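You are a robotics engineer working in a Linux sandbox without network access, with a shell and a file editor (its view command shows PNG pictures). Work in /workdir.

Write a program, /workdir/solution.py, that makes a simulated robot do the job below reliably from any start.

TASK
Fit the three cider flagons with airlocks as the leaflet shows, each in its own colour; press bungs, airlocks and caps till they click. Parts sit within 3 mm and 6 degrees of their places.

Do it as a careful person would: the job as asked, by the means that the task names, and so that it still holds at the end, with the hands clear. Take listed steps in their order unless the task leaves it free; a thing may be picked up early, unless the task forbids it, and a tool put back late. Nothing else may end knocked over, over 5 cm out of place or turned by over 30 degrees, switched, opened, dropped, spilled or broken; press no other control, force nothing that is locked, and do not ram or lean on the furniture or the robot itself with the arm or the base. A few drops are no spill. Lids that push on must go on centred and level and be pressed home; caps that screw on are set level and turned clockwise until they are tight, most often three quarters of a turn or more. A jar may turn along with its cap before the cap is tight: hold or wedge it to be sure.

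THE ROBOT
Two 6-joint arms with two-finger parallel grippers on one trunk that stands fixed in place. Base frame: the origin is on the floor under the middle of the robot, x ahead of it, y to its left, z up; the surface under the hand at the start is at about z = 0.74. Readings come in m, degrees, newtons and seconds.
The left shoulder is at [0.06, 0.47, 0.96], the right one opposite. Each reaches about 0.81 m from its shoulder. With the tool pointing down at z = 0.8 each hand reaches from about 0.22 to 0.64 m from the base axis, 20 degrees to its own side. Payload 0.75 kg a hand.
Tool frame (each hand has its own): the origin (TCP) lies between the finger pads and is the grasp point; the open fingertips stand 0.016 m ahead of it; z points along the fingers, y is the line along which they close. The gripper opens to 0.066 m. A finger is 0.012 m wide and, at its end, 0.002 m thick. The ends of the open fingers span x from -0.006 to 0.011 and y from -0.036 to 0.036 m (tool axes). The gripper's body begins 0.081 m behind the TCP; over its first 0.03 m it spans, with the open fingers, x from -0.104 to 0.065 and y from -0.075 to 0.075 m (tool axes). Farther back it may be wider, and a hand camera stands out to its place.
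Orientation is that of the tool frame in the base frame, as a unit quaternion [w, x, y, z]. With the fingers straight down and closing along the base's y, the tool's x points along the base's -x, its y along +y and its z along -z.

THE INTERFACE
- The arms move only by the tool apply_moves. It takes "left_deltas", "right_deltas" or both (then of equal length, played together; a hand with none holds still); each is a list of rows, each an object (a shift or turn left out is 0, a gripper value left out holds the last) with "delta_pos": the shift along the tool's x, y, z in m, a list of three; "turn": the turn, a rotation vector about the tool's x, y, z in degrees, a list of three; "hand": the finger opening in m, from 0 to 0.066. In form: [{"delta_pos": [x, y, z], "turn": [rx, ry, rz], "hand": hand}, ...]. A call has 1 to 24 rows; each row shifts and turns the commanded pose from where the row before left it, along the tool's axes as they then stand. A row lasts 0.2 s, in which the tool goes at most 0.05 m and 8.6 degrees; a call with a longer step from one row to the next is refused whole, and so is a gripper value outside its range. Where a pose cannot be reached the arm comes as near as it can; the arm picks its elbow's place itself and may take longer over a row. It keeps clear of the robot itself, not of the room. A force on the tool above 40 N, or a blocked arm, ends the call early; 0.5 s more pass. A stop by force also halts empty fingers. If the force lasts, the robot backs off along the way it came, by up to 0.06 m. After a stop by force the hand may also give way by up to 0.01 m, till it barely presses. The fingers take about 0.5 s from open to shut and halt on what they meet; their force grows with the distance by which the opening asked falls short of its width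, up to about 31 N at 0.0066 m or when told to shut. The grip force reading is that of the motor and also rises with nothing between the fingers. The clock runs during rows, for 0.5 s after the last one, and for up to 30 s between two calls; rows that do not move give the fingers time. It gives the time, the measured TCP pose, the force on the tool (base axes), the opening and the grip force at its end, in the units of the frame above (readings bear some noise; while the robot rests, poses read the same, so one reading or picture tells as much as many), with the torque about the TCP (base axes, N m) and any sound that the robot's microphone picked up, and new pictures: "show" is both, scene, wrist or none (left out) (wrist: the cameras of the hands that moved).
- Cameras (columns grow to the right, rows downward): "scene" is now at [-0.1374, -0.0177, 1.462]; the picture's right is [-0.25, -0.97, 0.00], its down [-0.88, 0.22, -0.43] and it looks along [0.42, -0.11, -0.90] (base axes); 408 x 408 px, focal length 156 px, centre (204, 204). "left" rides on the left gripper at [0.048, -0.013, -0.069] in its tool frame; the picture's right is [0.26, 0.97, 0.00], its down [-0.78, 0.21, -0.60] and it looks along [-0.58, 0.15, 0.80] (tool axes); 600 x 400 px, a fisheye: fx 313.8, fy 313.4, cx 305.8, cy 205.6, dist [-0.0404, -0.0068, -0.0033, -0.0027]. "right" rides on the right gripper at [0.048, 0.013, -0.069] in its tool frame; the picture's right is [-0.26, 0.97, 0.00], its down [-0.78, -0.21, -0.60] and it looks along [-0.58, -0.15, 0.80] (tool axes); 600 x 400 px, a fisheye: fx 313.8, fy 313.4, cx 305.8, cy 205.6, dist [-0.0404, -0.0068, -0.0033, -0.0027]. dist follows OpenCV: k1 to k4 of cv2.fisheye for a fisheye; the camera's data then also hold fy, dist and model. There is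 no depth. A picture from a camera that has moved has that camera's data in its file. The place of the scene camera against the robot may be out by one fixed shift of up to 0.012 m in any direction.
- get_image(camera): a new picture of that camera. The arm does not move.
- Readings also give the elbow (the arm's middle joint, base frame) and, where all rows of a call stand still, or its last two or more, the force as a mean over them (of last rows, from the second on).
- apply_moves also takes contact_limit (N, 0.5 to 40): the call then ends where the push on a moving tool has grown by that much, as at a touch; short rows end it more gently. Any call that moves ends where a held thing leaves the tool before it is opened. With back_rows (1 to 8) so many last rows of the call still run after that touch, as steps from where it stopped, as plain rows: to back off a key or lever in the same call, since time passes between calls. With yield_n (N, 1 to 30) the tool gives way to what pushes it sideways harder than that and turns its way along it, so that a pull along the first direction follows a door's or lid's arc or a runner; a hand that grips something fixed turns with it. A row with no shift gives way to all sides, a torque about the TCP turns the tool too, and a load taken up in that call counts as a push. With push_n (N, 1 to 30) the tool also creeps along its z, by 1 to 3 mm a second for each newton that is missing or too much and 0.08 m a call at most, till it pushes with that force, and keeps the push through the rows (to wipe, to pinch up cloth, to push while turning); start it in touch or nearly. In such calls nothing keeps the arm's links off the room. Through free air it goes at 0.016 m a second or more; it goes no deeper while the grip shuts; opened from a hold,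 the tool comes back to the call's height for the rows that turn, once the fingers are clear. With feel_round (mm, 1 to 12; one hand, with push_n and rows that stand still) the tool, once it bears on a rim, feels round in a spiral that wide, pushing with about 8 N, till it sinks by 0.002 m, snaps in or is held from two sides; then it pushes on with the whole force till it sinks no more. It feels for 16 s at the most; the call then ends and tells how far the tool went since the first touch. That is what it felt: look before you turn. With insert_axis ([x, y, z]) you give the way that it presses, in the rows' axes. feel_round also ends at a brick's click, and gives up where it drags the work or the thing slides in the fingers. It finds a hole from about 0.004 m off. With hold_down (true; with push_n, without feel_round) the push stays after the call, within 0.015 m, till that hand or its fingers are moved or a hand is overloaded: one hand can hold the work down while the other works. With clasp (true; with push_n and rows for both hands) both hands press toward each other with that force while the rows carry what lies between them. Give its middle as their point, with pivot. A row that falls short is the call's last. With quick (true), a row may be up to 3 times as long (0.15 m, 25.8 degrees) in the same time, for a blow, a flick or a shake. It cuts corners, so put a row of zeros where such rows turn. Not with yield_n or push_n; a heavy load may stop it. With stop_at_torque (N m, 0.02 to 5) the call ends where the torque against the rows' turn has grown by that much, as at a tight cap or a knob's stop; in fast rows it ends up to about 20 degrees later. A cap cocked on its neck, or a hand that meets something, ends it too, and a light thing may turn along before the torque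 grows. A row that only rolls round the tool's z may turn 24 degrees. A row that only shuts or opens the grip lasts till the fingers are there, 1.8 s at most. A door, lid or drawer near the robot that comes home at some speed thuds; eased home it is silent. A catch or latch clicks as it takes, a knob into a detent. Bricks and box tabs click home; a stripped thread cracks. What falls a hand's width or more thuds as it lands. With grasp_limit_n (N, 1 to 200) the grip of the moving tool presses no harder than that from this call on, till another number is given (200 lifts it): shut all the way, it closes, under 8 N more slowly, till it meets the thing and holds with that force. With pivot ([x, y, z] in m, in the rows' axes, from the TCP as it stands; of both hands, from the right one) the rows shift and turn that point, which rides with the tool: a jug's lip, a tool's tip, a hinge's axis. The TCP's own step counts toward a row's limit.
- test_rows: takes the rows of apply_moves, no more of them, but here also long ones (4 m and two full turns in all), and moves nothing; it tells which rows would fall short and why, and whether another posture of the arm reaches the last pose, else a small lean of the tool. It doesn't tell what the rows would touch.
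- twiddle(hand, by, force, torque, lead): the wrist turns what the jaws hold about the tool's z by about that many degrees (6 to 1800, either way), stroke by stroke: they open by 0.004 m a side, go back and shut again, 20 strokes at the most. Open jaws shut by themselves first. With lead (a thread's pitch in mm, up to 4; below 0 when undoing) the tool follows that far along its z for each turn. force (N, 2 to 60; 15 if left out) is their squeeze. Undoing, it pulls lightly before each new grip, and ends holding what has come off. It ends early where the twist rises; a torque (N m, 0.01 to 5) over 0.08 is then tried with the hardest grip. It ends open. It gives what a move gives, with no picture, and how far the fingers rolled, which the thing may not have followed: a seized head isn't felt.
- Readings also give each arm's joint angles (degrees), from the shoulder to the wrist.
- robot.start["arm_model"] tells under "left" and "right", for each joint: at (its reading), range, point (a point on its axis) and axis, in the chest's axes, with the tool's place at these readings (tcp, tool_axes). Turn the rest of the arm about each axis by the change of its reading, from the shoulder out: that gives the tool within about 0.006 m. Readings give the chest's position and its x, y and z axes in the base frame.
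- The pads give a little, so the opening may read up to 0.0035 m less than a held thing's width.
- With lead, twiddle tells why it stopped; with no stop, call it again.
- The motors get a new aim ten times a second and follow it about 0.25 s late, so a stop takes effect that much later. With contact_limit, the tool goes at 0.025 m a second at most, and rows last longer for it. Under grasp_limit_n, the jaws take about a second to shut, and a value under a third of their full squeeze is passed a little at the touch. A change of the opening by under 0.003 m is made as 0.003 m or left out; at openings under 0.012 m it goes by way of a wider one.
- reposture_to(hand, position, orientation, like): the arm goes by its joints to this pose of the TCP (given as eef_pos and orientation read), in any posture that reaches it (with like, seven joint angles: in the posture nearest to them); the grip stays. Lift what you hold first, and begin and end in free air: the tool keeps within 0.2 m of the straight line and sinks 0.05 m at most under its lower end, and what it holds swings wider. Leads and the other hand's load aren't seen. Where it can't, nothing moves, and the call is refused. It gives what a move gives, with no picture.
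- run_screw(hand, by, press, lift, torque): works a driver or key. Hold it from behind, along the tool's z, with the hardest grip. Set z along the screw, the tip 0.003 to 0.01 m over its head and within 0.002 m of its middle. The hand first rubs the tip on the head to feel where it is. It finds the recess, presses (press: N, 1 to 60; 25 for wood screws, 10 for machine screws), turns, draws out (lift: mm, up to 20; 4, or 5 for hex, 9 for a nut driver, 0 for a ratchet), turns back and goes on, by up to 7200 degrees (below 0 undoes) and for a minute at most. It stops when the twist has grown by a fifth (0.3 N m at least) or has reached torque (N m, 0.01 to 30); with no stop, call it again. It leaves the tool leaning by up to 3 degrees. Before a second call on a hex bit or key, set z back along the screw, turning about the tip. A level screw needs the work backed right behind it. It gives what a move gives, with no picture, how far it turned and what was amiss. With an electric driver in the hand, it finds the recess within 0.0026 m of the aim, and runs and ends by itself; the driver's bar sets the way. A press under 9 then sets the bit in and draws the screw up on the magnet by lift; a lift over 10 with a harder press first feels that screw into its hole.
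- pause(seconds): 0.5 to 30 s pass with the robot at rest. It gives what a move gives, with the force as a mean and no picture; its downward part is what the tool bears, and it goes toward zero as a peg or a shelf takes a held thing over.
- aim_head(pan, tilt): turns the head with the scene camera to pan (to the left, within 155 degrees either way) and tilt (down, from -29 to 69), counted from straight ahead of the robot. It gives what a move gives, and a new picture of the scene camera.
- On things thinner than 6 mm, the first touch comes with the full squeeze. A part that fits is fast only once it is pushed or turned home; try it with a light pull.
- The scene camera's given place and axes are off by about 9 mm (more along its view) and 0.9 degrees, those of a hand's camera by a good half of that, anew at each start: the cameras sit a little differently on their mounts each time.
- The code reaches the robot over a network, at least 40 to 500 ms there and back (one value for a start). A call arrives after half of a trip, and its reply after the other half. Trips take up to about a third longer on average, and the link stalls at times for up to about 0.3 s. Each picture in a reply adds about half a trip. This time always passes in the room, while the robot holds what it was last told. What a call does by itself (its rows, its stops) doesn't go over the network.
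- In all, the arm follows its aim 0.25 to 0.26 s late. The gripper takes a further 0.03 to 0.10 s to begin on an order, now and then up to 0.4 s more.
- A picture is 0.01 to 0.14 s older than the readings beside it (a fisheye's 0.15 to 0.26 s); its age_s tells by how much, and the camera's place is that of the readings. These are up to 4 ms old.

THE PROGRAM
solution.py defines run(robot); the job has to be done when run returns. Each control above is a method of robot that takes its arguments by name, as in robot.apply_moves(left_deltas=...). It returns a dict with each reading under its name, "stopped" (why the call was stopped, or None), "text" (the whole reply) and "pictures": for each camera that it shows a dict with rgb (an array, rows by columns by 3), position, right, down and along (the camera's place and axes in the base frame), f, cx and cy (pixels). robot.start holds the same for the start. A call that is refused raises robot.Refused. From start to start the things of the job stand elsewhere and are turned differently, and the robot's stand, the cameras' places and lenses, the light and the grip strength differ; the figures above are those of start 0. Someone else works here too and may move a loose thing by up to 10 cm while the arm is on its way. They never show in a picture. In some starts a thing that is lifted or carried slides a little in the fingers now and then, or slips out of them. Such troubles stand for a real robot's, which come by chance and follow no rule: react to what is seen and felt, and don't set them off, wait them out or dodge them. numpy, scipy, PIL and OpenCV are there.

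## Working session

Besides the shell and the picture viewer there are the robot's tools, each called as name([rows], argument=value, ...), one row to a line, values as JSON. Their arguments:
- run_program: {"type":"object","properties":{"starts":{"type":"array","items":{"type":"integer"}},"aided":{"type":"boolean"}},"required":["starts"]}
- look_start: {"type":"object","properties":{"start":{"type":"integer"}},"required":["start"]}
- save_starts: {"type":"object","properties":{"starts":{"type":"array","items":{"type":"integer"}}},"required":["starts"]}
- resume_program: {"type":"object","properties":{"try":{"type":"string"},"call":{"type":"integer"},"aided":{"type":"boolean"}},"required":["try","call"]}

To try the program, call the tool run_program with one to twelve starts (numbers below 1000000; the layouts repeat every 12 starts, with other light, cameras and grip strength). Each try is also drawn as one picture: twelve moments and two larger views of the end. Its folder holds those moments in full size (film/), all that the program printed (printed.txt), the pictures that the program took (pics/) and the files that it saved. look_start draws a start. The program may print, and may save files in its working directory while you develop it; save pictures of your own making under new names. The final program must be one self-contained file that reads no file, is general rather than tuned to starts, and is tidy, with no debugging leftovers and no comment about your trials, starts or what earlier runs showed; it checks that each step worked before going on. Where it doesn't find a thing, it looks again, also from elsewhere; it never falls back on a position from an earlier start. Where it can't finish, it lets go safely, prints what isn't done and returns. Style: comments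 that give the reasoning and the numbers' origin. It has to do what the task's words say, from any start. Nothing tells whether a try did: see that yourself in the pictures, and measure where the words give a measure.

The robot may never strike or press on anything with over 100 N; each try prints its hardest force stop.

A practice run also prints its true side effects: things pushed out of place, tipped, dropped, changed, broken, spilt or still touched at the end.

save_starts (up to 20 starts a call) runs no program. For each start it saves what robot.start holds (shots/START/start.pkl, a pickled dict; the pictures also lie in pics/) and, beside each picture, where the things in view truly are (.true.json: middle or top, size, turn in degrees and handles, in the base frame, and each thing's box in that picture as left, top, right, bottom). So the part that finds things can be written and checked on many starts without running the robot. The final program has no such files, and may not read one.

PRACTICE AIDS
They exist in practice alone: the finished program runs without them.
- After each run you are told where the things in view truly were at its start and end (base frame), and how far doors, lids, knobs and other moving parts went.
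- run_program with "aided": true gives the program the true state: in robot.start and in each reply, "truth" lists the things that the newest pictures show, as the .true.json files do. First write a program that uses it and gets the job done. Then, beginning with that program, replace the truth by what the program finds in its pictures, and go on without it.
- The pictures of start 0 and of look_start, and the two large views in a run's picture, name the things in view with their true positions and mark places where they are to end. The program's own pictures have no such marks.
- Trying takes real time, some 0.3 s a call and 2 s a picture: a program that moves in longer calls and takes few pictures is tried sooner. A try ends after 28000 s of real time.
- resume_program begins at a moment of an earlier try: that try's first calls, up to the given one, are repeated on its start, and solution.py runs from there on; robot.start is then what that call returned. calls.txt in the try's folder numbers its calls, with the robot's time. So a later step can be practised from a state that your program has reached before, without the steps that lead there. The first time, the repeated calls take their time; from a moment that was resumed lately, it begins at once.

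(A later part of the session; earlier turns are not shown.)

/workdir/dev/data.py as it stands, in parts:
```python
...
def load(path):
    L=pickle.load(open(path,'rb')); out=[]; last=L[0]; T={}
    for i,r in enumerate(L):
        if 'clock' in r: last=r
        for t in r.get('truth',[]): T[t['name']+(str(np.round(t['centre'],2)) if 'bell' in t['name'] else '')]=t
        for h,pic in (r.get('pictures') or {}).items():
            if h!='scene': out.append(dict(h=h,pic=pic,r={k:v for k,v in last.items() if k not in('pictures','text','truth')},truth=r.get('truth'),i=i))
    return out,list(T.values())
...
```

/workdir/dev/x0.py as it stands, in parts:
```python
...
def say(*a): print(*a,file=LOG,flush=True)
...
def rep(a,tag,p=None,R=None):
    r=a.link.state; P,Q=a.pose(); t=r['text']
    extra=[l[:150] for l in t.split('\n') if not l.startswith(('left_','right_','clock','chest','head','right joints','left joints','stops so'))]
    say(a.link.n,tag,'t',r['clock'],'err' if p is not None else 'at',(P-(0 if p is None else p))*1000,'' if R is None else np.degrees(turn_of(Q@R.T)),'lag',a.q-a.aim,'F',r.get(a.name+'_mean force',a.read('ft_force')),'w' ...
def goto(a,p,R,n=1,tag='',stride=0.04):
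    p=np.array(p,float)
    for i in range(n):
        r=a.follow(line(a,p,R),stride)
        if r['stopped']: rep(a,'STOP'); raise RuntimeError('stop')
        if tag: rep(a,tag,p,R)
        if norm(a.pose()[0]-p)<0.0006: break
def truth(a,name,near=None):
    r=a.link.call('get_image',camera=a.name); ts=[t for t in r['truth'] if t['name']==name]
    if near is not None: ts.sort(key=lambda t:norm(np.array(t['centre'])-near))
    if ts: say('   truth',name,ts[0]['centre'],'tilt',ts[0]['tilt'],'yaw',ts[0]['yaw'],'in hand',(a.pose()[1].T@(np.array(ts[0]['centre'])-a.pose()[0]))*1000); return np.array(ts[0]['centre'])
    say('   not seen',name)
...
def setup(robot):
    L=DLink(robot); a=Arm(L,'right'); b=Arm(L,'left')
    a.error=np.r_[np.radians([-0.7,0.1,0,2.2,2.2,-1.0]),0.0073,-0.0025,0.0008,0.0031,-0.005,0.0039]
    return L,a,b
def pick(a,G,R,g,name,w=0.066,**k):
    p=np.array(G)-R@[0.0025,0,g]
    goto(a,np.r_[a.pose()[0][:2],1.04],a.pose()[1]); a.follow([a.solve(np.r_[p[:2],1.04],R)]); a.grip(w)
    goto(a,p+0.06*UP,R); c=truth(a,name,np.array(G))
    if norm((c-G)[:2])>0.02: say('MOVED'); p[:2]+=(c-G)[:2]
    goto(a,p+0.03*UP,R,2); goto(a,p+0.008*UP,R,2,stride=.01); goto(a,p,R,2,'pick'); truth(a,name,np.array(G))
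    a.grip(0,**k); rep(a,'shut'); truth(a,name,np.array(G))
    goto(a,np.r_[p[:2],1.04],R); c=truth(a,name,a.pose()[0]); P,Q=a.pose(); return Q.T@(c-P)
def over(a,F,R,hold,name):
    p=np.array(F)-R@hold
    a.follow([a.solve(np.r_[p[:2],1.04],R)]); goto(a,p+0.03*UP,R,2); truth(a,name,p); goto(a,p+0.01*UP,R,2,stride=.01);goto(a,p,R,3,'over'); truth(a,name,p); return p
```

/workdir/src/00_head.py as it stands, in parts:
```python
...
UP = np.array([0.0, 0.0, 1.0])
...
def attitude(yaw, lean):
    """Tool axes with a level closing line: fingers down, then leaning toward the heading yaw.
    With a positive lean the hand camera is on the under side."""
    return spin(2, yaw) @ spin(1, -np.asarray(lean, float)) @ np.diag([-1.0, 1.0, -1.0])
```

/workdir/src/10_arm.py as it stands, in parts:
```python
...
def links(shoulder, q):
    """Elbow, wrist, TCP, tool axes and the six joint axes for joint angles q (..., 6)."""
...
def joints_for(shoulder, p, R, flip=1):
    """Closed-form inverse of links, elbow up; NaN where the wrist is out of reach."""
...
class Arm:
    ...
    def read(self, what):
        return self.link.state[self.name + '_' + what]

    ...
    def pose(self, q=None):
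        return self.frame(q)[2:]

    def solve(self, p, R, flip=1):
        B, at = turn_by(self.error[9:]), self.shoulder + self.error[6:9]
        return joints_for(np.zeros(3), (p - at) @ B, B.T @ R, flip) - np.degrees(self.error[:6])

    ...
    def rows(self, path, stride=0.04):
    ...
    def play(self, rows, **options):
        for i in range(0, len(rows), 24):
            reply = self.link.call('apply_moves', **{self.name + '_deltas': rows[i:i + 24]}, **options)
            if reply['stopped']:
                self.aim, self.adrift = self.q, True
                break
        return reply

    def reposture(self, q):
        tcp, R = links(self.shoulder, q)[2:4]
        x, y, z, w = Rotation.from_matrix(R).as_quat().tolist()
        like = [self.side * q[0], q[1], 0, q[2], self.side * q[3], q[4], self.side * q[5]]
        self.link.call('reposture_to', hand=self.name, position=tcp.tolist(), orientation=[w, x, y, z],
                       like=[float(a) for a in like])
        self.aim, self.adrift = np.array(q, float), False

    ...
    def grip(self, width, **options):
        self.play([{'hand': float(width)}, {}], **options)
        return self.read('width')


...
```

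```bash
cd /workdir; cat dev/x0.py; sed -n '/^def run/,$p' solution.py
```

```text
import pickle
np.set_printoptions(precision=2, suppress=True, linewidth=200)
LOG=open('log.txt','w')
def say(*a): print(*a,file=LOG,flush=True)
class DLink(Link):
    def __init__(s,robot): Link.__init__(s,robot); s.log=[robot.start]; s.n=0
    def call(s,name,**k):
        r=Link.call(s,name,**k); s.n+=1; r['_call']=(name,k); s.log.append(r); return r
def line(a,p,R,step=0.02):
    p0,R0=a.pose(); rv=turn_of(R0.T@R); n=int(max(norm(p-p0)/step,np.degrees(norm(rv))/6))+1
    return [a.solve(p0+(p-p0)*u,R0@turn_by(rv*u)) for u in np.arange(1,n+1)/n]
def rep(a,tag,p=None,R=None):
    r=a.link.state; P,Q=a.pose(); t=r['text']
    extra=[l[:150] for l in t.split('\n') if not l.startswith(('left_','right_','clock','chest','head','right joints','left joints','stops so'))]
    say(a.link.n,tag,'t',r['clock'],'err' if p is not None else 'at',(P-(0 if p is None else p))*1000,'' if R is None else np.degrees(turn_of(Q@R.T)),'lag',a.q-a.aim,'F',r.get(a.name+'_mean force',a.read('ft_force')),'w',a.read('width'),a.read('grasp_force'),*extra)
def goto(a,p,R,n=1,tag='',stride=0.04):
    p=np.array(p,float)
    for i in range(n):
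        r=a.follow(line(a,p,R),stride)
        if r['stopped']: rep(a,'STOP'); raise RuntimeError('stop')
        if tag: rep(a,tag,p,R)
        if norm(a.pose()[0]-p)<0.0006: break
def truth(a,name,near=None):
    r=a.link.call('get_image',camera=a.name); ts=[t for t in r['truth'] if t['name']==name]
    if near is not None: ts.sort(key=lambda t:norm(np.array(t['centre'])-near))
    if ts: say('   truth',name,ts[0]['centre'],'tilt',ts[0]['tilt'],'yaw',ts[0]['yaw'],'in hand',(a.pose()[1].T@(np.array(ts[0]['centre'])-a.pose()[0]))*1000); return np.array(ts[0]['centre'])
    say('   not seen',name)
def press(a,F,steps=1,hold=2):
    J=a.jacobian(a.q); K=np.array([0.5,0.56,0.56,1.2,1.2,1.2])
    return a.play(a.rows([a.aim+K*(J[:3].T@np.array(F))*(i+1)/steps for i in range(steps)])+[{}]*hold)
def setup(robot):
    L=DLink(robot); a=Arm(L,'right'); b=Arm(L,'left')
    a.error=np.r_[np.radians([-0.7,0.1,0,2.2,2.2,-1.0]),0.0073,-0.0025,0.0008,0.0031,-0.005,0.0039]
    return L,a,b
def pick(a,G,R,g,name,w=0.066,**k):
    p=np.array(G)-R@[0.0025,0,g]
    goto(a,np.r_[a.pose()[0][:2],1.04],a.pose()[1]); a.follow([a.solve(np.r_[p[:2],1.04],R)]); a.grip(w)
    goto(a,p+0.06*UP,R); c=truth(a,name,np.array(G))
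    if norm((c-G)[:2])>0.02: say('MOVED'); p[:2]+=(c-G)[:2]
    goto(a,p+0.03*UP,R,2); goto(a,p+0.008*UP,R,2,stride=.01); goto(a,p,R,2,'pick'); truth(a,name,np.array(G))
    a.grip(0,**k); rep(a,'shut'); truth(a,name,np.array(G))
    goto(a,np.r_[p[:2],1.04],R); c=truth(a,name,a.pose()[0]); P,Q=a.pose(); return Q.T@(c-P)
def over(a,F,R,hold,name):
    p=np.array(F)-R@hold
    a.follow([a.solve(np.r_[p[:2],1.04],R)]); goto(a,p+0.03*UP,R,2); truth(a,name,p); goto(a,p+0.01*UP,R,2,stride=.01);goto(a,p,R,3,'over'); truth(a,name,p); return p
def run(robot):
    L,a,b=setup(robot)
    try:
        b.reposture(b.solve(np.array([.3,.65,1.1]),attitude(30,0))); a.reposture(a.solve(np.array([.45,-.3,1.08]),attitude(20,25)))
        trial(a,'red neck ring',[.33,-.066,.746],attitude(20,15),.0145,.066,[200,12])
        trial(a,'red bung',[.499,-.054,.761],attitude(60,30),.006,.05,[200,12])
        trial(a,'green dust cap',[.592,-.408,.751],attitude(10,30),.008,.06,[200,12])
        trial(a,'float bell',[.516,-.701,.761],attitude(-25,30),.012,.04,[12])
    finally: pickle.dump(L.log,open('log.pkl','wb'))
```

```bash
cd /workdir; cat dev/vis0.py; cat dev/t1.py; cat dev/data.py dev/plot.py dev/sheet.py; python3 -c "
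import pickle
L=pickle.load(open('dev/layouts.pkl','rb'))
print(type(L)); x=L[0]
for t in (x if isinstance(x,list) else x.values()): print(t)
"
```

```text
import numpy as np, cv2
from scipy.spatial.transform import Rotation as Rot
MM=0.001
def unit(v): return v/np.linalg.norm(v,axis=-1,keepdims=True)
def frame_of(axis):
    a=unit(np.asarray(axis,float)); h=np.array([1.,0,0]) if abs(a[0])<0.8 else np.array([0,1.,0])
    x=unit(h-a*(h@a)); return np.column_stack([x,np.cross(a,x),a])
def ramp(x,a,b): return np.clip((x-a)/(b-a),0,1)
class View:
    def __init__(s,pic):
        s.rgb=pic['rgb'].astype(np.float32)/255
        R=np.array([pic['right'],pic['down'],pic['along']],float).T
        s.R=Rot.from_matrix(R).as_matrix(); s.t=np.array(pic['position'],float)
        s.f=np.array([pic['f'],pic.get('fy',pic['f'])]); s.c=np.array([pic['cx'],pic['cy']]); s.k=pic.get('dist')
        s.smooth=cv2.GaussianBlur(s.rgb,(0,0),0.6)
        hsv=cv2.cvtColor(cv2.GaussianBlur(s.rgb,(0,0),0.8),cv2.COLOR_RGB2HSV); h,sat,val=hsv[...,0],hsv[...,1],hsv[...,2]
        def band(mid,full,none): return ramp(np.abs((h-mid+180)%360-180),none,full)
        lit=ramp(val*sat,0.025,0.05)
        s.m={'red':band(-2,11,17)*ramp(sat,0.25,0.42)*lit,'green':band(125,25,40)*ramp(sat,0.17,0.3)*lit,
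             'purple':band(277,22,35)*ramp(sat,0.17,0.3)*lit,'brown':band(26,12,20)*ramp(sat,0.2,0.35)}
        s.val=val; s.sat=sat
    def bend(s,th):
        q=th*th; k=s.k; return th*(1+q*(k[0]+q*(k[1]+q*(k[2]+q*k[3]))))
    def project(s,P):
        X=(P-s.t)@s.R; r=np.hypot(X[...,0],X[...,1])+1e-12
        th=np.minimum(np.arctan2(r,X[...,2]),1.35)
        d=np.tan(th) if s.k is None else s.bend(th)
        return s.c+s.f*X[...,:2]*(d/r)[...,None]
    def rays(s,uv):
        x=(np.asarray(uv,float)-s.c)/s.f; d=np.linalg.norm(x,axis=-1)+1e-12
        if s.k is None: th=np.arctan(d)
        else:
            th=d.copy()
            for _ in range(8): th=np.minimum(th*d/s.bend(th),1.35)
        return np.concatenate([x*(np.sin(th)/d)[...,None],np.cos(th)[...,None]],-1)@s.R.T
    def sample(s,im,uv):
        uv=uv.astype(np.float32); return cv2.remap(im,uv[...,0],uv[...,1],cv2.INTER_LINEAR,borderMode=cv2.BORDER_REPLICATE)
    def inside(s,uv,m=3):
        h,w=s.val.shape
        return (uv[...,0]>m)&(uv[...,0]<w-1-m)&(uv[...,1]>m)&(uv[...,1]<h-1-m)&(np.linalg.norm((uv-s.c)/s.f,axis=-1)<0.96)
class Solid:
    def __init__(s,profile,creases=()):
        s.v=np.array(profile,float)*MM; s.creases=creases
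        s.a,s.b=s.v,np.roll(s.v,-1,0); d=s.b-s.a
        s.n=unit(np.c_[d[:,1],-d[:,0]]); s.real=(s.a[:,0]>0)|(s.b[:,0]>0)
    def cast(s,eye,d):
        a,b,n=s.a[s.real],s.b[s.real],s.n[s.real]
        flat=np.abs(n[:,0])<1e-6
        best=np.full(len(d),np.inf)
        dz=np.where(np.abs(d[:,2:])<1e-9,1e-9,d[:,2:])
        dd=(d[:,:2]**2).sum(1)[:,None]; ed=(d[:,:2]@eye[:2])[:,None]; ee=eye[:2]@eye[:2]
        if flat.any():
            t=(a[flat,1]-eye[2])/dz; r2=ee+2*t*ed+t*t*dd
            ok=(t>0)&((r2-a[flat,0]**2)*(r2-b[flat,0]**2)<=0)
            best=np.where(ok,t,np.inf).min(1)
        a,b=a[~flat],b[~flat]; k=(b[:,0]-a[:,0])/(b[:,1]-a[:,1]); r0=a[:,0]+k*(eye[2]-a[:,1])
        A=dd-(k*dz)**2; B=ed-r0*k*dz; disc=B*B-A*(ee-r0*r0); root=np.sqrt(np.maximum(disc,0)); A=np.where(np.abs(A)<1e-12,1e-12,A)
        for t in ((-B-root)/A,(-B+root)/A):
            z=eye[2]+t*dz; ok=(disc>0)&(t>0)&((z-a[:,1])*(z-b[:,1])<=0)
            best=np.minimum(best,np.where(ok,t,np.inf).min(1))
        return best
    def outline(s,eye,step):
        rho=max(np.hypot(eye[0],eye[1]),1e-6); phi0=np.arctan2(eye[1],eye[0]); out=[]
        for i,(r,z) in enumerate(s.v):
            if r<=0: continue
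            n0,n1=s.n[i-1],s.n[i]; convex=n0[0]*n1[1]-n0[1]*n1[0]>0
            m=int(np.clip(2*np.pi*r/step,10,72)); ph=phi0+(np.arange(m)+.5)*2*np.pi/m
            f0,f1=(n[0]*(rho*np.cos(ph-phi0)-r)+n[1]*(eye[2]-z)>0 for n in (n0,n1))
            rim=(f0!=f1)&convex; ph_keep=rim|(f0&f1&(i in s.creases)); ph=ph[ph_keep]; n=unit(n0+n1)
            out.append(np.c_[ph,np.tile([r,z,0,0,1,n[0],n[1]],(len(ph),1)),rim[ph_keep],np.full(len(ph),i),np.zeros(len(ph))])
        for i in np.flatnonzero(s.real&(np.abs(s.n[:,0])>1e-6)):
            a,b,n=s.a[i],s.b[i],s.n[i]; c=(a[0]-n[1]*(eye[2]-a[1])/n[0])/rho
            if abs(c)>=1 or n[0]<0: continue
            m=int(np.clip(np.linalg.norm(b-a)/step+.5,0,20))
            for sg in (-1,1):
                for u in (np.arange(m)+.5)/max(m,1):
                    out.append([[phi0+sg*np.arccos(c),*(a+u*(b-a)),*unit(b-a),0,*n,1,i,u]])
        o=np.concatenate(out); c,sn=np.cos(o[:,0]),np.sin(o[:,0])
        P=np.c_[o[:,1]*c,o[:,1]*sn,o[:,2]]; T=np.c_[o[:,3]*c-o[:,5]*sn,o[:,3]*sn+o[:,5]*c,o[:,4]]; N=np.c_[o[:,6]*c,o[:,6]*sn,o[:,7]]
        ray=P+N*0.15*MM-eye; dist=np.linalg.norm(ray,axis=1); hit=s.cast(eye,ray/dist[:,None])
        seen=hit>dist-0.3*MM
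        return P[seen],T[seen],N[seen],((o[:,8]>0)&np.isinf(hit))[seen],o[seen][:,[0,9,10]]
def find_edges(view,uv,nrm,reach,gate=None):
    """gate: per-point membership image name or None"""
    ks=np.arange(-reach-3,reach+3.01,0.5); line=uv[:,None]+ks[None,:,None]*nrm[:,None]
    col=view.sample(view.smooth,line)
    g=np.linalg.norm(col[:,2:]-col[:,:-2],axis=2)[:,5:-5]; k=ks[6:-6]
    score=g.copy()
    if gate is not None:
        im,use=gate; m=view.sample(im,line); gt=np.clip(m[:,2:-10]-m[:,10:-2],0,1)
        score=np.where(use[:,None],np.sqrt(g*0.05)*(gt>0.4)*gt,g)
    peak=np.zeros_like(g,bool); peak[:,1:-1]=(g[:,1:-1]>=g[:,:-2])&(g[:,1:-1]>=g[:,2:])
    score=score*peak*np.exp(-0.5*(k/(0.7*reach))**2)
    j=np.clip(score.argmax(1),1,len(k)-2); i=np.arange(len(uv))
    l,c,r=g[i,j-1],g[i,j],g[i,j+1]
    off=k[j]+0.25*(l-r)/np.minimum(l-2*c+r,-1e-6)
    ok=(score[i,j]>0)&(c>0.018)
    return np.where(ok,off,0),ok,c
def measure(view,solid,colour,pos,axis,reach,others=()):
    F=frame_of(axis); eye=F.T@(view.t-pos); dist=np.linalg.norm(eye)
    P,T,N,sil,tag=solid.outline(eye,2.5*dist/view.f[0])
    W=P@F.T+pos; uv=view.project(W); e=1e-4
    tan=unit(view.project(W+e*T@F.T)-uv+1e-12); nrm=np.c_[tan[:,1],-tan[:,0]]
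    nrm*=np.where(((view.project(W+e*N@F.T)-uv)*nrm).sum(1)<0,-1,1)[:,None]
    keep=view.inside(uv)
    for so,p,a in others:
        G=frame_of(a); ray=W-view.t; d=np.linalg.norm(ray,axis=1)
        keep&=so.cast(G.T@(view.t-p),ray/d[:,None]@G)>d-0.5*MM
    W,uv,nrm,sil,tag=W[keep],uv[keep],nrm[keep],sil[keep],tag[keep]
    if len(W)==0: return None
    off,ok,g=find_edges(view,uv,nrm,reach,(view.m[colour],sil) if colour in view.m else None)
    for sg in (-3,3):
        q=(uv+nrm*(off[:,None]+sg))[None]
        ok&=~((view.sample(view.val,q)[0]<0.27)&(view.sample(view.sat,q)[0]<0.3))
    G=np.stack([((view.project(W+e*np.eye(3)[k])-uv)*nrm).sum(1)/e for k in range(3)],1)
    return dict(W=W,uv=uv,nrm=nrm,sil=sil,tag=tag,off=off,ok=ok,g=g,G=G,F=F)
def fit(view,solid,colour,pos,axis,sp=0.02,sa=0.05,reaches=(12,8,5,3,2,2),others=()):
    p0=np.array(pos,float); a0=unit(np.array(axis,float)); pos=p0.copy(); axis=a0.copy()
    for reach in reaches:
        m=measure(view,solid,colour,pos,axis,reach,others)
        if m is None or m['ok'].sum()<8: return None
        F=m['F']; J=np.c_[m['G'],np.cross(m['W']-pos,m['G'])@F[:,:2]]
        pr=np.diag([sp**-2]*3+[sa**-2]*2); x0=np.r_[p0-pos,np.cross(axis,a0)@F[:,:2]]; x=np.zeros(5)
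        for sc in (reach,reach/2,max(reach/4,0.5)):
            r=m['off']-J@x; w=m['ok']/(1+(r/sc)**2)**2*np.where(m['sil'],1,0.5)/0.7**2
            H=J.T@(J*w[:,None]); x=np.linalg.solve(H+pr,J.T@(w*m['off'])+pr@x0)
        pos=pos+x[:3]; axis=Rot.from_rotvec(F[:,:2]@x[3:]).apply(axis)
    r=m['off']-J@x; good=m['ok']&(np.abs(r)<1)
    return dict(pos=pos,axis=axis,H=H,m=m,good=good,q=good[m['sil']].mean() if m['sil'].any() else 0,rms=np.sqrt(np.mean(r[good]**2)) if good.any() else 9,n=good.sum())
def draw(im,m,good=None,s=1,o=(0,0)):
    for i in range(len(m['uv'])):
        u=(m['uv'][i]-o+0.5)*s-0.5
        c=(0,255,255) if (m['ok'][i] if good is None else good[i]) else (255,0,0)
        if not m['sil'][i] and c[1]: c=(255,255,0)
        cv2.circle(im,tuple(int(round(x*16)) for x in u),16 if s>1.5 else 8,c,-1,cv2.LINE_AA,4)
import sys,pickle; sys.path.insert(0,'dev')
from vis0 import *
np.set_printoptions(precision=2,suppress=True,linewidth=170)
S={'ring':Solid([(19,-6),(28,-6),(28,6),(19,6)],(2,3)),
'bung':Solid([(4.7,-13),(10,-13),(11.5,-11),(11.5,3),(18,3),(18,13),(6,13),(4.7,11.5)],(5,)),
'cap':Solid([(0,-11.5),(20.3,-11.5),(20.3,10.5),(19.3,11.5),(0,11.5)],(3,)),
'bell':Solid([(0,-21.5),(11,-21.5),(11,19.5),(9,21.5),(0,21.5)],(3,)),
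'airlock':Solid([(0,-35),(3.7,-35),(4.7,-34),(4.7,-17),(8.2,-17),(8.2,-12),(17,-4),(17,1),(0,1)],()),}
def things(r):
    for t in r['truth']:
        k=t['name'].split()[-1]
        if k in S:
            y=np.radians(t['yaw'])
            yield k,t['name'].split()[0],np.array(t['centre']),(np.array([0,0,1.]) if k!='airlock' else np.array([np.sin(y),-np.cos(y),0])),t
if __name__=='__main__':
  out=[]
  for run in ('004','006'):
    L=pickle.load(open(f'runs/{run}_start0/log.pkl','rb'))
    for r in L[1:]:
        for h,pic in (r.get('pictures') or {}).items():
            v=View(pic)
            for k,c,p,a,t in things(r):
                if np.linalg.norm(p-v.t)<0.17 and v.inside(v.project(p),30):
                    if k=='airlock':
                        fs=[fit(v,S[k],c,p,Rot.from_euler('z',y,degrees=True).apply(a),sa=0.2,reaches=(25,16,12,8,5,3,2,2)) for y in (0,90,180,270)]
                        j=np.argmax([f['q'] if f else 0 for f in fs]); f=fs[j]; print('j',j)
                    else: f=fit(v,S[k],c,p,a,reaches=(25,16,12,8,5,3,2,2))
                    if not f: continue
                    print(k,c,(f['pos']-p)*1000,f['axis'],round(f['q'],2),round(f['rms'],2))
                    u=v.project(f['pos']); w=int(0.04/np.linalg.norm(p-v.t)*314*(1 if k=='airlock' else 0.8)); o=(u-w).astype(int)
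                    im=cv2.copyMakeBorder(pic['rgb'][...,::-1],300,300,300,300,0)[o[1]+300:o[1]+300+2*w,o[0]+300:o[0]+300+2*w]
                    im=cv2.resize(im,(360,360),interpolation=cv2.INTER_CUBIC); draw(im,f['m'],f['good'],180/w,o); out.append(im)
  while len(out)%5: out.append(out[0]*0)
  cv2.imwrite('v/a.png',np.vstack([np.hstack(out[i:i+5]) for i in range(0,len(out),5)]))
import pickle,numpy as np
def load(path):
    L=pickle.load(open(path,'rb')); out=[]; last=L[0]; T={}
    for i,r in enumerate(L):
        if 'clock' in r: last=r
        for t in r.get('truth',[]): T[t['name']+(str(np.round(t['centre'],2)) if 'bell' in t['name'] else '')]=t
        for h,pic in (r.get('pictures') or {}).items():
            if h!='scene': out.append(dict(h=h,pic=pic,r={k:v for k,v in last.items() if k not in('pictures','text','truth')},truth=r.get('truth'),i=i))
    return out,list(T.values())
if __name__=='__main__':
    D={s:load(f'runs/008_start{s}/log.pkl') for s in range(12)}
    pickle.dump({s:D[s][1] for s in D},open('dev/layouts.pkl','wb'))
    for s in D:
        print(s,len(D[s][0]),len(D[s][1]),[ (t['centre'][:2],t['yaw']) for t in D[s][1] if t['name'].split()[-1] not in('ring','bung','cap','bell','airlock','carrier')])
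        pickle.dump(D[s],open(f'dev/d{s}.pkl','wb'))
import cv2,numpy as np
def plot(series,w=600,h=330,title=''):
    im=np.full((h,w,3),255,np.uint8); al=np.concatenate([np.c_[x,y] for x,y in series]); lo,hi=al.min(0),al.max(0); hi=np.maximum(hi,lo+1e-9)
    for k,(x,y) in enumerate(series):
        P=((np.c_[x,y]-lo)/(hi-lo)*[w-60,-(h-50)]+[45,h-25]).astype(np.int32); c=[(200,0,0),(0,0,220),(0,150,0),(0,150,200),(150,0,150),(0,0,0)][k%6]
        cv2.polylines(im,[P],False,c,1,cv2.LINE_AA)
        for p in P: cv2.circle(im,tuple(map(int,p)),2,c,-1)
    for t,p in((f'{hi[1]:.2f}',(2,25)),(f'{lo[1]:.2f}',(2,h-25)),(f'{lo[0]:.2f}',(45,h-5)),(f'{hi[0]:.2f}',(w-60,h-5)),(title,(150,14))): cv2.putText(im,t,p,0,.45,(0,0,0))
    cv2.rectangle(im,(0,0),(w-1,h-1),(128,)*3); return im
def sheet(ims,cols,out='v/a.png'):
    ims=list(ims)
    while len(ims)%cols: ims.append(ims[0]*0)
    cv2.imwrite(out,np.vstack([np.hstack(ims[i:i+cols]) for i in range(0,len(ims),cols)]))
import sys,cv2,numpy as np
out=sys.argv[1]; cols=int(sys.argv[2]); sc=float(sys.argv[3]); fs=sys.argv[4:]
ims=[]
for f in fs:
    im=cv2.imread(f)
    if im.shape[:2]!=(400,600):
        c=np.zeros((400,600,3),np.uint8); k=min(400/im.shape[0],600/im.shape[1]); im=cv2.resize(im,None,fx=k,fy=k); c[:im.shape[0],:im.shape[1]]=im[:400,:600]; im=c
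    im=cv2.resize(im,None,fx=sc,fy=sc,interpolation=cv2.INTER_CUBIC if sc>1 else cv2.INTER_AREA)
    cv2.putText(im,f.split('/')[-1][:-4],(3,14),0,0.5,(0,255,255),1); ims.append(im)
while len(ims)%cols: ims.append(ims[0]*0)
cv2.imwrite(out,np.vstack([np.hstack(ims[i:i+cols]) for i in range(0,len(ims),cols)]))
<class 'dict'>
{'name': 'red neck ring', 'centre': [0.33, -0.066, 0.746], 'size': [0.056, 0.056, 0.012], 'yaw': 128.0, 'tilt': 0, 'foot_top_z': [0.74, 0.752]}
{'name': 'float bell', 'centre': [0.3, -0.524, 0.761], 'size': [0.022, 0.022, 0.043], 'yaw': 119.0, 'tilt': 0, 'foot_top_z': [0.74, 0.783]}
{'name': 'green neck ring', 'centre': [0.528, 0.039, 0.746], 'size': [0.056, 0.056, 0.012], 'yaw': -149.0, 'tilt': 0, 'foot_top_z': [0.74, 0.752]}
{'name': 'float bell', 'centre': [0.256, -0.506, 0.761], 'size': [0.022, 0.022, 0.043], 'yaw': -14.0, 'tilt': 0, 'foot_top_z': [0.74, 0.783]}
{'name': 'purple neck ring', 'centre': [0.263, -0.424, 0.746], 'size': [0.056, 0.056, 0.012], 'yaw': -10.0, 'tilt': 0, 'foot_top_z': [0.74, 0.752]}
{'name': 'float bell', 'centre': [0.516, -0.701, 0.761], 'size': [0.022, 0.022, 0.043], 'yaw': 3.0, 'tilt': 0, 'foot_top_z': [0.74, 0.783]}
{'name': 'red bung', 'centre': [0.499, -0.054, 0.753], 'size': [0.036, 0.036, 0.026], 'yaw': -123.0, 'tilt': 0, 'foot_top_z': [0.74, 0.766]}
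{'name': 'red airlock', 'centre': [0.528, -0.306, 0.757], 'size': [0.034, 0.034, 0.07], 'yaw': -53.0, 'tilt': 90, 'foot_top_z': [0.74, 0.774]}
{'name': 'red dust cap', 'centre': [0.292, -0.618, 0.751], 'size': [0.041, 0.041, 0.023], 'yaw': -7.0, 'tilt': 0, 'foot_top_z': [0.74, 0.763]}
{'name': 'green bung', 'centre': [0.569, -0.221, 0.753], 'size': [0.036, 0.036, 0.026], 'yaw': 10.0, 'tilt': 0, 'foot_top_z': [0.74, 0.766]}
{'name': 'green airlock', 'centre': [0.514, -0.599, 0.757], 'size': [0.034, 0.034, 0.07], 'yaw': -160.0, 'tilt': 90, 'foot_top_z': [0.74, 0.774]}
{'name': 'green dust cap', 'centre': [0.592, -0.408, 0.751], 'size': [0.041, 0.041, 0.023], 'yaw': -29.0, 'tilt': 0, 'foot_top_z': [0.74, 0.763]}
{'name': 'purple bung', 'centre': [0.34, 0.169, 0.753], 'size': [0.036, 0.036, 0.026], 'yaw': 45.0, 'tilt': 0, 'foot_top_z': [0.74, 0.766]}
{'name': 'purple airlock', 'centre': [0.46, -0.725, 0.757], 'size': [0.034, 0.034, 0.07], 'yaw': -94.0, 'tilt': 90, 'foot_top_z': [0.74, 0.774]}
{'name': 'purple dust cap', 'centre': [0.298, -0.172, 0.751], 'size': [0.041, 0.041, 0.023], 'yaw': -130.0, 'tilt': 0, 'foot_top_z': [0.74, 0.763]}
{'name': 'flagon carrier', 'centre': [0.4, -0.3, 0.81], 'size': [0.35, 0.116, 0.14], 'yaw': -90.0, 'tilt': 0, 'foot_top_z': [0.74, 0.88]}
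{'name': 'airlock stand', 'centre': [0.395, -0.62, 0.753], 'size': [0.19, 0.06, 0.026], 'yaw': -90.0, 'tilt': 0, 'foot_top_z': [0.74, 0.766]}
```

View /workdir/start0/pics/000_scene.png

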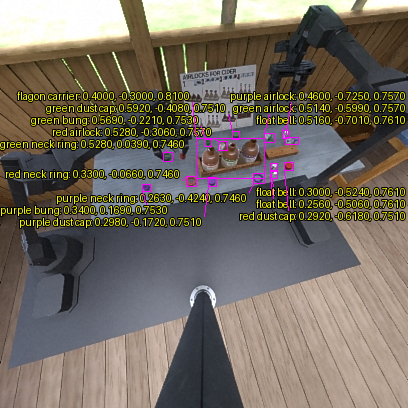

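```bash
cd /workdir; ls v | head -50; ls runs/003_start0/pics runs/004_start0/pics runs/005_start0/pics runs/002_start0/pics | head -120; sed -n '/^def trial/,/^def run/p' solution.py
```

```text
a.png
b.png
lefts.png
o1.txt
o2.txt
rights.png
scenes.png
runs/002_start0/pics:
000_left.json
000_left.png
000_right.json
000_right.png
000_scene.json
000_scene.png
009_right.json
009_right.png

runs/003_start0/pics:
000_left.json
000_left.png
000_right.json
000_right.png
000_scene.json
000_scene.png
009_right.json
009_right.png
011_right.json
011_right.png
013_right.json
013_right.png
016_right.json
016_right.png
018_right.json
018_right.png

runs/004_start0/pics:
000_left.json
000_left.png
000_right.json
000_right.png
000_scene.json
000_scene.png
065_right.json
065_right.png
069_right.json
069_right.png
074_right.json
074_right.png
080_right.json
080_right.png
085_right.json
085_right.png
089_right.json
089_right.png
095_right.json
095_right.png
100_right.json
100_right.png
105_right.json
105_right.png
111_right.json
111_right.png
115_right.json
115_right.png
120_right.json
120_right.png
126_right.json
126_right.png
130_right.json
130_right.png
135_right.json
135_right.png
141_right.json
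141_right.png
145_right.json
145_right.png
150_right.json
150_right.png
154_right.json
154_right.png
160_right.json
160_right.png
164_right.json
164_right.png
168_right.json
168_right.png

runs/005_start0/pics:
000_left.json
000_left.png
000_right.json
000_right.png
000_scene.json
000_scene.png
def trial(a,name,G,R,g,w,limit):
    say('==',name,g,limit)
    c=np.array(G); p=c-R@[0.0025,0,g]
    goto(a,np.r_[a.pose()[0][:2],1.04],a.pose()[1]); a.follow([a.solve(np.r_[p[:2],1.04],R)]); a.grip(w)
    goto(a,p+0.06*UP,R); t=truth(a,name,c); p[:2]+=(t-c)[:2]
    for k in range(len(limit)):
        goto(a,p+0.02*UP,R,2); goto(a,p+0.006*UP,R,1,stride=.01); goto(a,p,R,2,'pick'); truth(a,name,c)
        a.grip(0,grasp_limit_n=limit[k]); rep(a,'shut'); truth(a,name,c)
        goto(a,p+.01*UP,R); truth(a,name,c); goto(a,p+.08*UP,R); truth(a,name,c); rep(a,'up'); 
        goto(a,p+.016*UP,R); t=truth(a,name,c); z0=c[2]-{'red bung':.008}.get(name,0)
        goto(a,a.pose()[0]-(t[2]-z0-.001)*UP,R,stride=.005); a.grip(w); t=truth(a,name,c); p[:2]=(t-R@[0.0025,0,g])[:2]
def run(robot):
```

```bash
cd /workdir; python3 dev/sheet.py v/a.png 3 0.9 runs/003_start0/pics/009_right.png runs/003_start0/pics/011_right.png runs/003_start0/pics/013_right.png runs/003_start0/pics/016_right.png runs/003_start0/pics/018_right.png runs/002_start0/pics/009_right.png
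```

```text
(no output)
```

View /workdir/v/a.png

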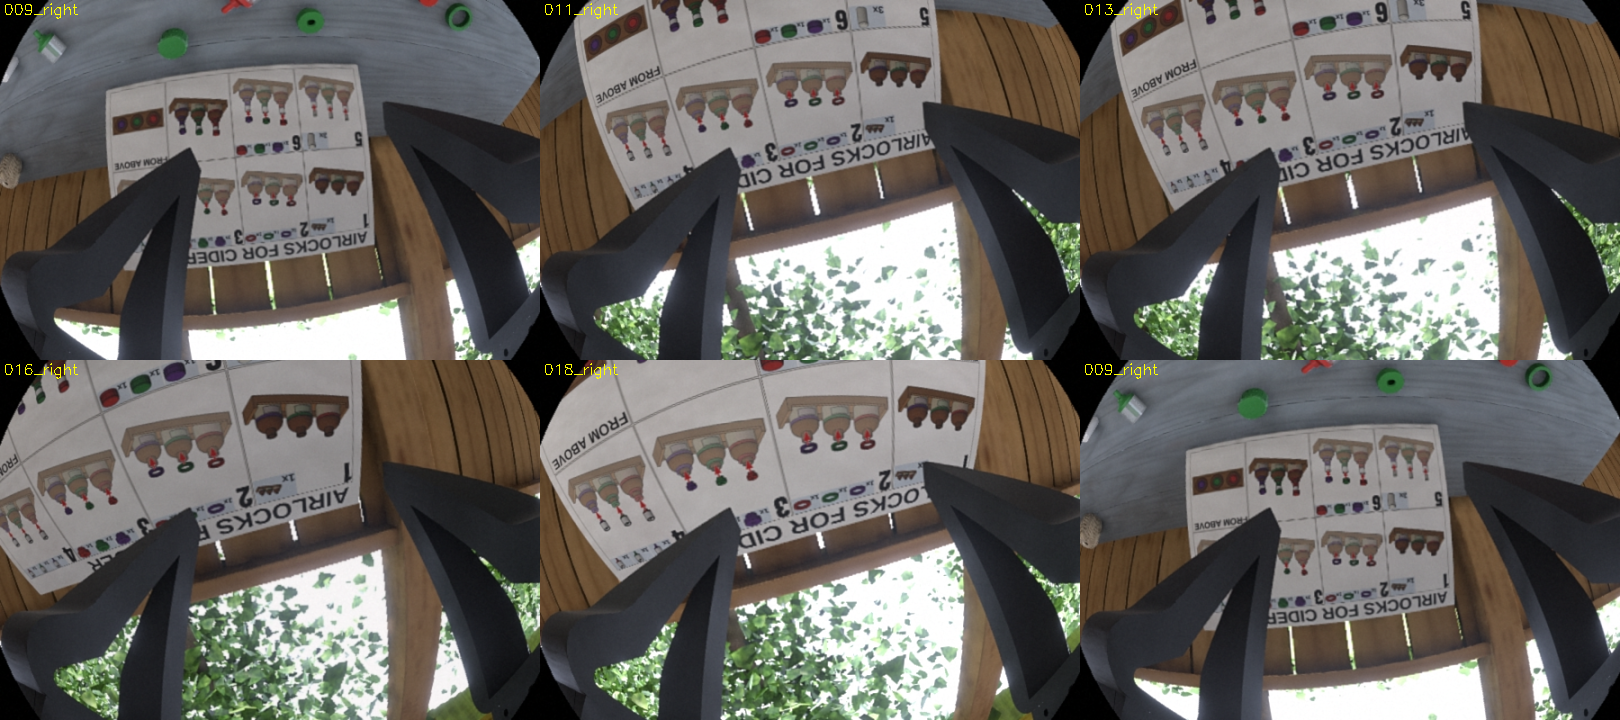

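```bash
cd /workdir; cat >> dev/x0.py <<'EOF'
def down(a,d,n,name,near,fmax=25,look=1):
    for i in range(n):
        R=links(a.shoulder,a.aim)[3]; p=links(a.shoulder,a.aim)[2]
        r=a.play(a.rows([joints_for(a.shoulder,p-d*UP,R)])+[{}]*2); rep(a,'down')
        if look and i%look==0: truth(a,name,near)
        if r['stopped'] or r.get(a.name+'_mean force',a.read('ft_force'))[2]>fmax: break
    return r
EOF
cat src/00_head.py src/10_arm.py dev/x0.py > solution.py; cat >> solution.py <<'EOF'
def run(robot):
    L,a,b=setup(robot)
    try:
        b.reposture(b.solve(np.array([.3,.65,1.1]),attitude(30,0))); a.reposture(a.solve(np.array([.45,-.3,1.08]),attitude(20,25)))
        M=np.array([.4,-.3,.88]); R=attitude(25,25)
        hold=pick(a,[.569,-.221,.761],R,.013,'green bung',.05,grasp_limit_n=15)
        p=over(a,M+.016*UP,R,hold,'green bung')
        say(L.state['text'])
        r=down(a,.002,16,'green bung',M,fmax=14)
        say(r['text'])
        a.grip(.05); rep(a,'open'); truth(a,'green bung',M)
        goto(a,a.pose()[0]+.04*UP,R); c=truth(a,'green bung',M)
        a.grip(.02); R=attitude(25,10); p=c+.013*UP-R@[.0025,0,.018]
        goto(a,p+.02*UP,R,2);goto(a,p+.004*UP,R,3,'over'); truth(a,'green bung',M)
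        r=down(a,.002,22,'green bung',M,fmax=34)
        say(r['text'])
        goto(a,p+.04*UP,R); c=truth(a,'green bung',M)
    finally: pickle.dump(L.log,open('log.pkl','wb'))
EOF
```

```text
(no output)
```

run_program(starts=[0], aided=true)

```text
start 0: the program ran to its end; ended at 86 s after 94 calls; force stops 0; side effects: none; picture: runs/012_start0/film.png
truly, at the start (base frame, m): red neck ring middle [0.33, -0.066, 0.746], turned 128.0 degrees; float bell middle [0.3, -0.524, 0.761], turned 119.0 degrees; green neck ring middle [0.528, 0.039, 0.746], turned -149.0 degrees; float bell middle [0.256, -0.506, 0.761], turned -14.0 degrees; purple neck ring middle [0.263, -0.424, 0.746], turned -10.0 degrees; float bell middle [0.516, -0.701, 0.761], turned 3.0 degrees; red bung middle [0.499, -0.054, 0.753], turned -123.0 degrees; red airlock middle [0.528, -0.306, 0.757], turned -53.0 degrees; red dust cap middle [0.292, -0.618, 0.751], turned -7.0 degrees; green bung middle [0.569, -0.221, 0.753], turned 10.0 degrees; green airlock middle [0.514, -0.599, 0.757], turned -160.0 degrees; green dust cap middle [0.592, -0.408, 0.751], turned -29.0 degrees; purple bung middle [0.34, 0.169, 0.753], turned 45.0 degrees; purple airlock middle [0.46, -0.725, 0.757], turned -94.0 degrees; purple dust cap middle [0.298, -0.172, 0.751], turned -130.0 degrees; flagon carrier middle [0.4, -0.3, 0.81], turned -90.0 degrees
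truly, at the end (base frame, m): red neck ring middle [0.33, -0.066, 0.746], turned 128.0 degrees; float bell middle [0.3, -0.524, 0.761], turned 119.0 degrees; green neck ring middle [0.528, 0.039, 0.746], turned -149.0 degrees; float bell middle [0.256, -0.506, 0.761], turned -14.0 degrees; purple neck ring middle [0.263, -0.424, 0.746], turned -10.0 degrees; float bell middle [0.516, -0.701, 0.761], turned 3.0 degrees; red bung middle [0.499, -0.054, 0.753], turned -123.0 degrees; red airlock middle [0.528, -0.306, 0.757], turned -53.0 degrees; red dust cap middle [0.292, -0.618, 0.751], turned -7.0 degrees; green bung middle [0.4, -0.3, 0.879], turned 7.0 degrees; green airlock middle [0.514, -0.599, 0.757], turned -160.0 degrees; green dust cap middle [0.592, -0.408, 0.751], turned -29.0 degrees; purple bung middle [0.34, 0.169, 0.753], turned 45.0 degrees; purple airlock middle [0.46, -0.725, 0.757], turned -94.0 degrees; purple dust cap middle [0.298, -0.172, 0.751], turned -130.0 degrees; flagon carrier middle [0.4, -0.3, 0.81], turned -90.0 degrees
```

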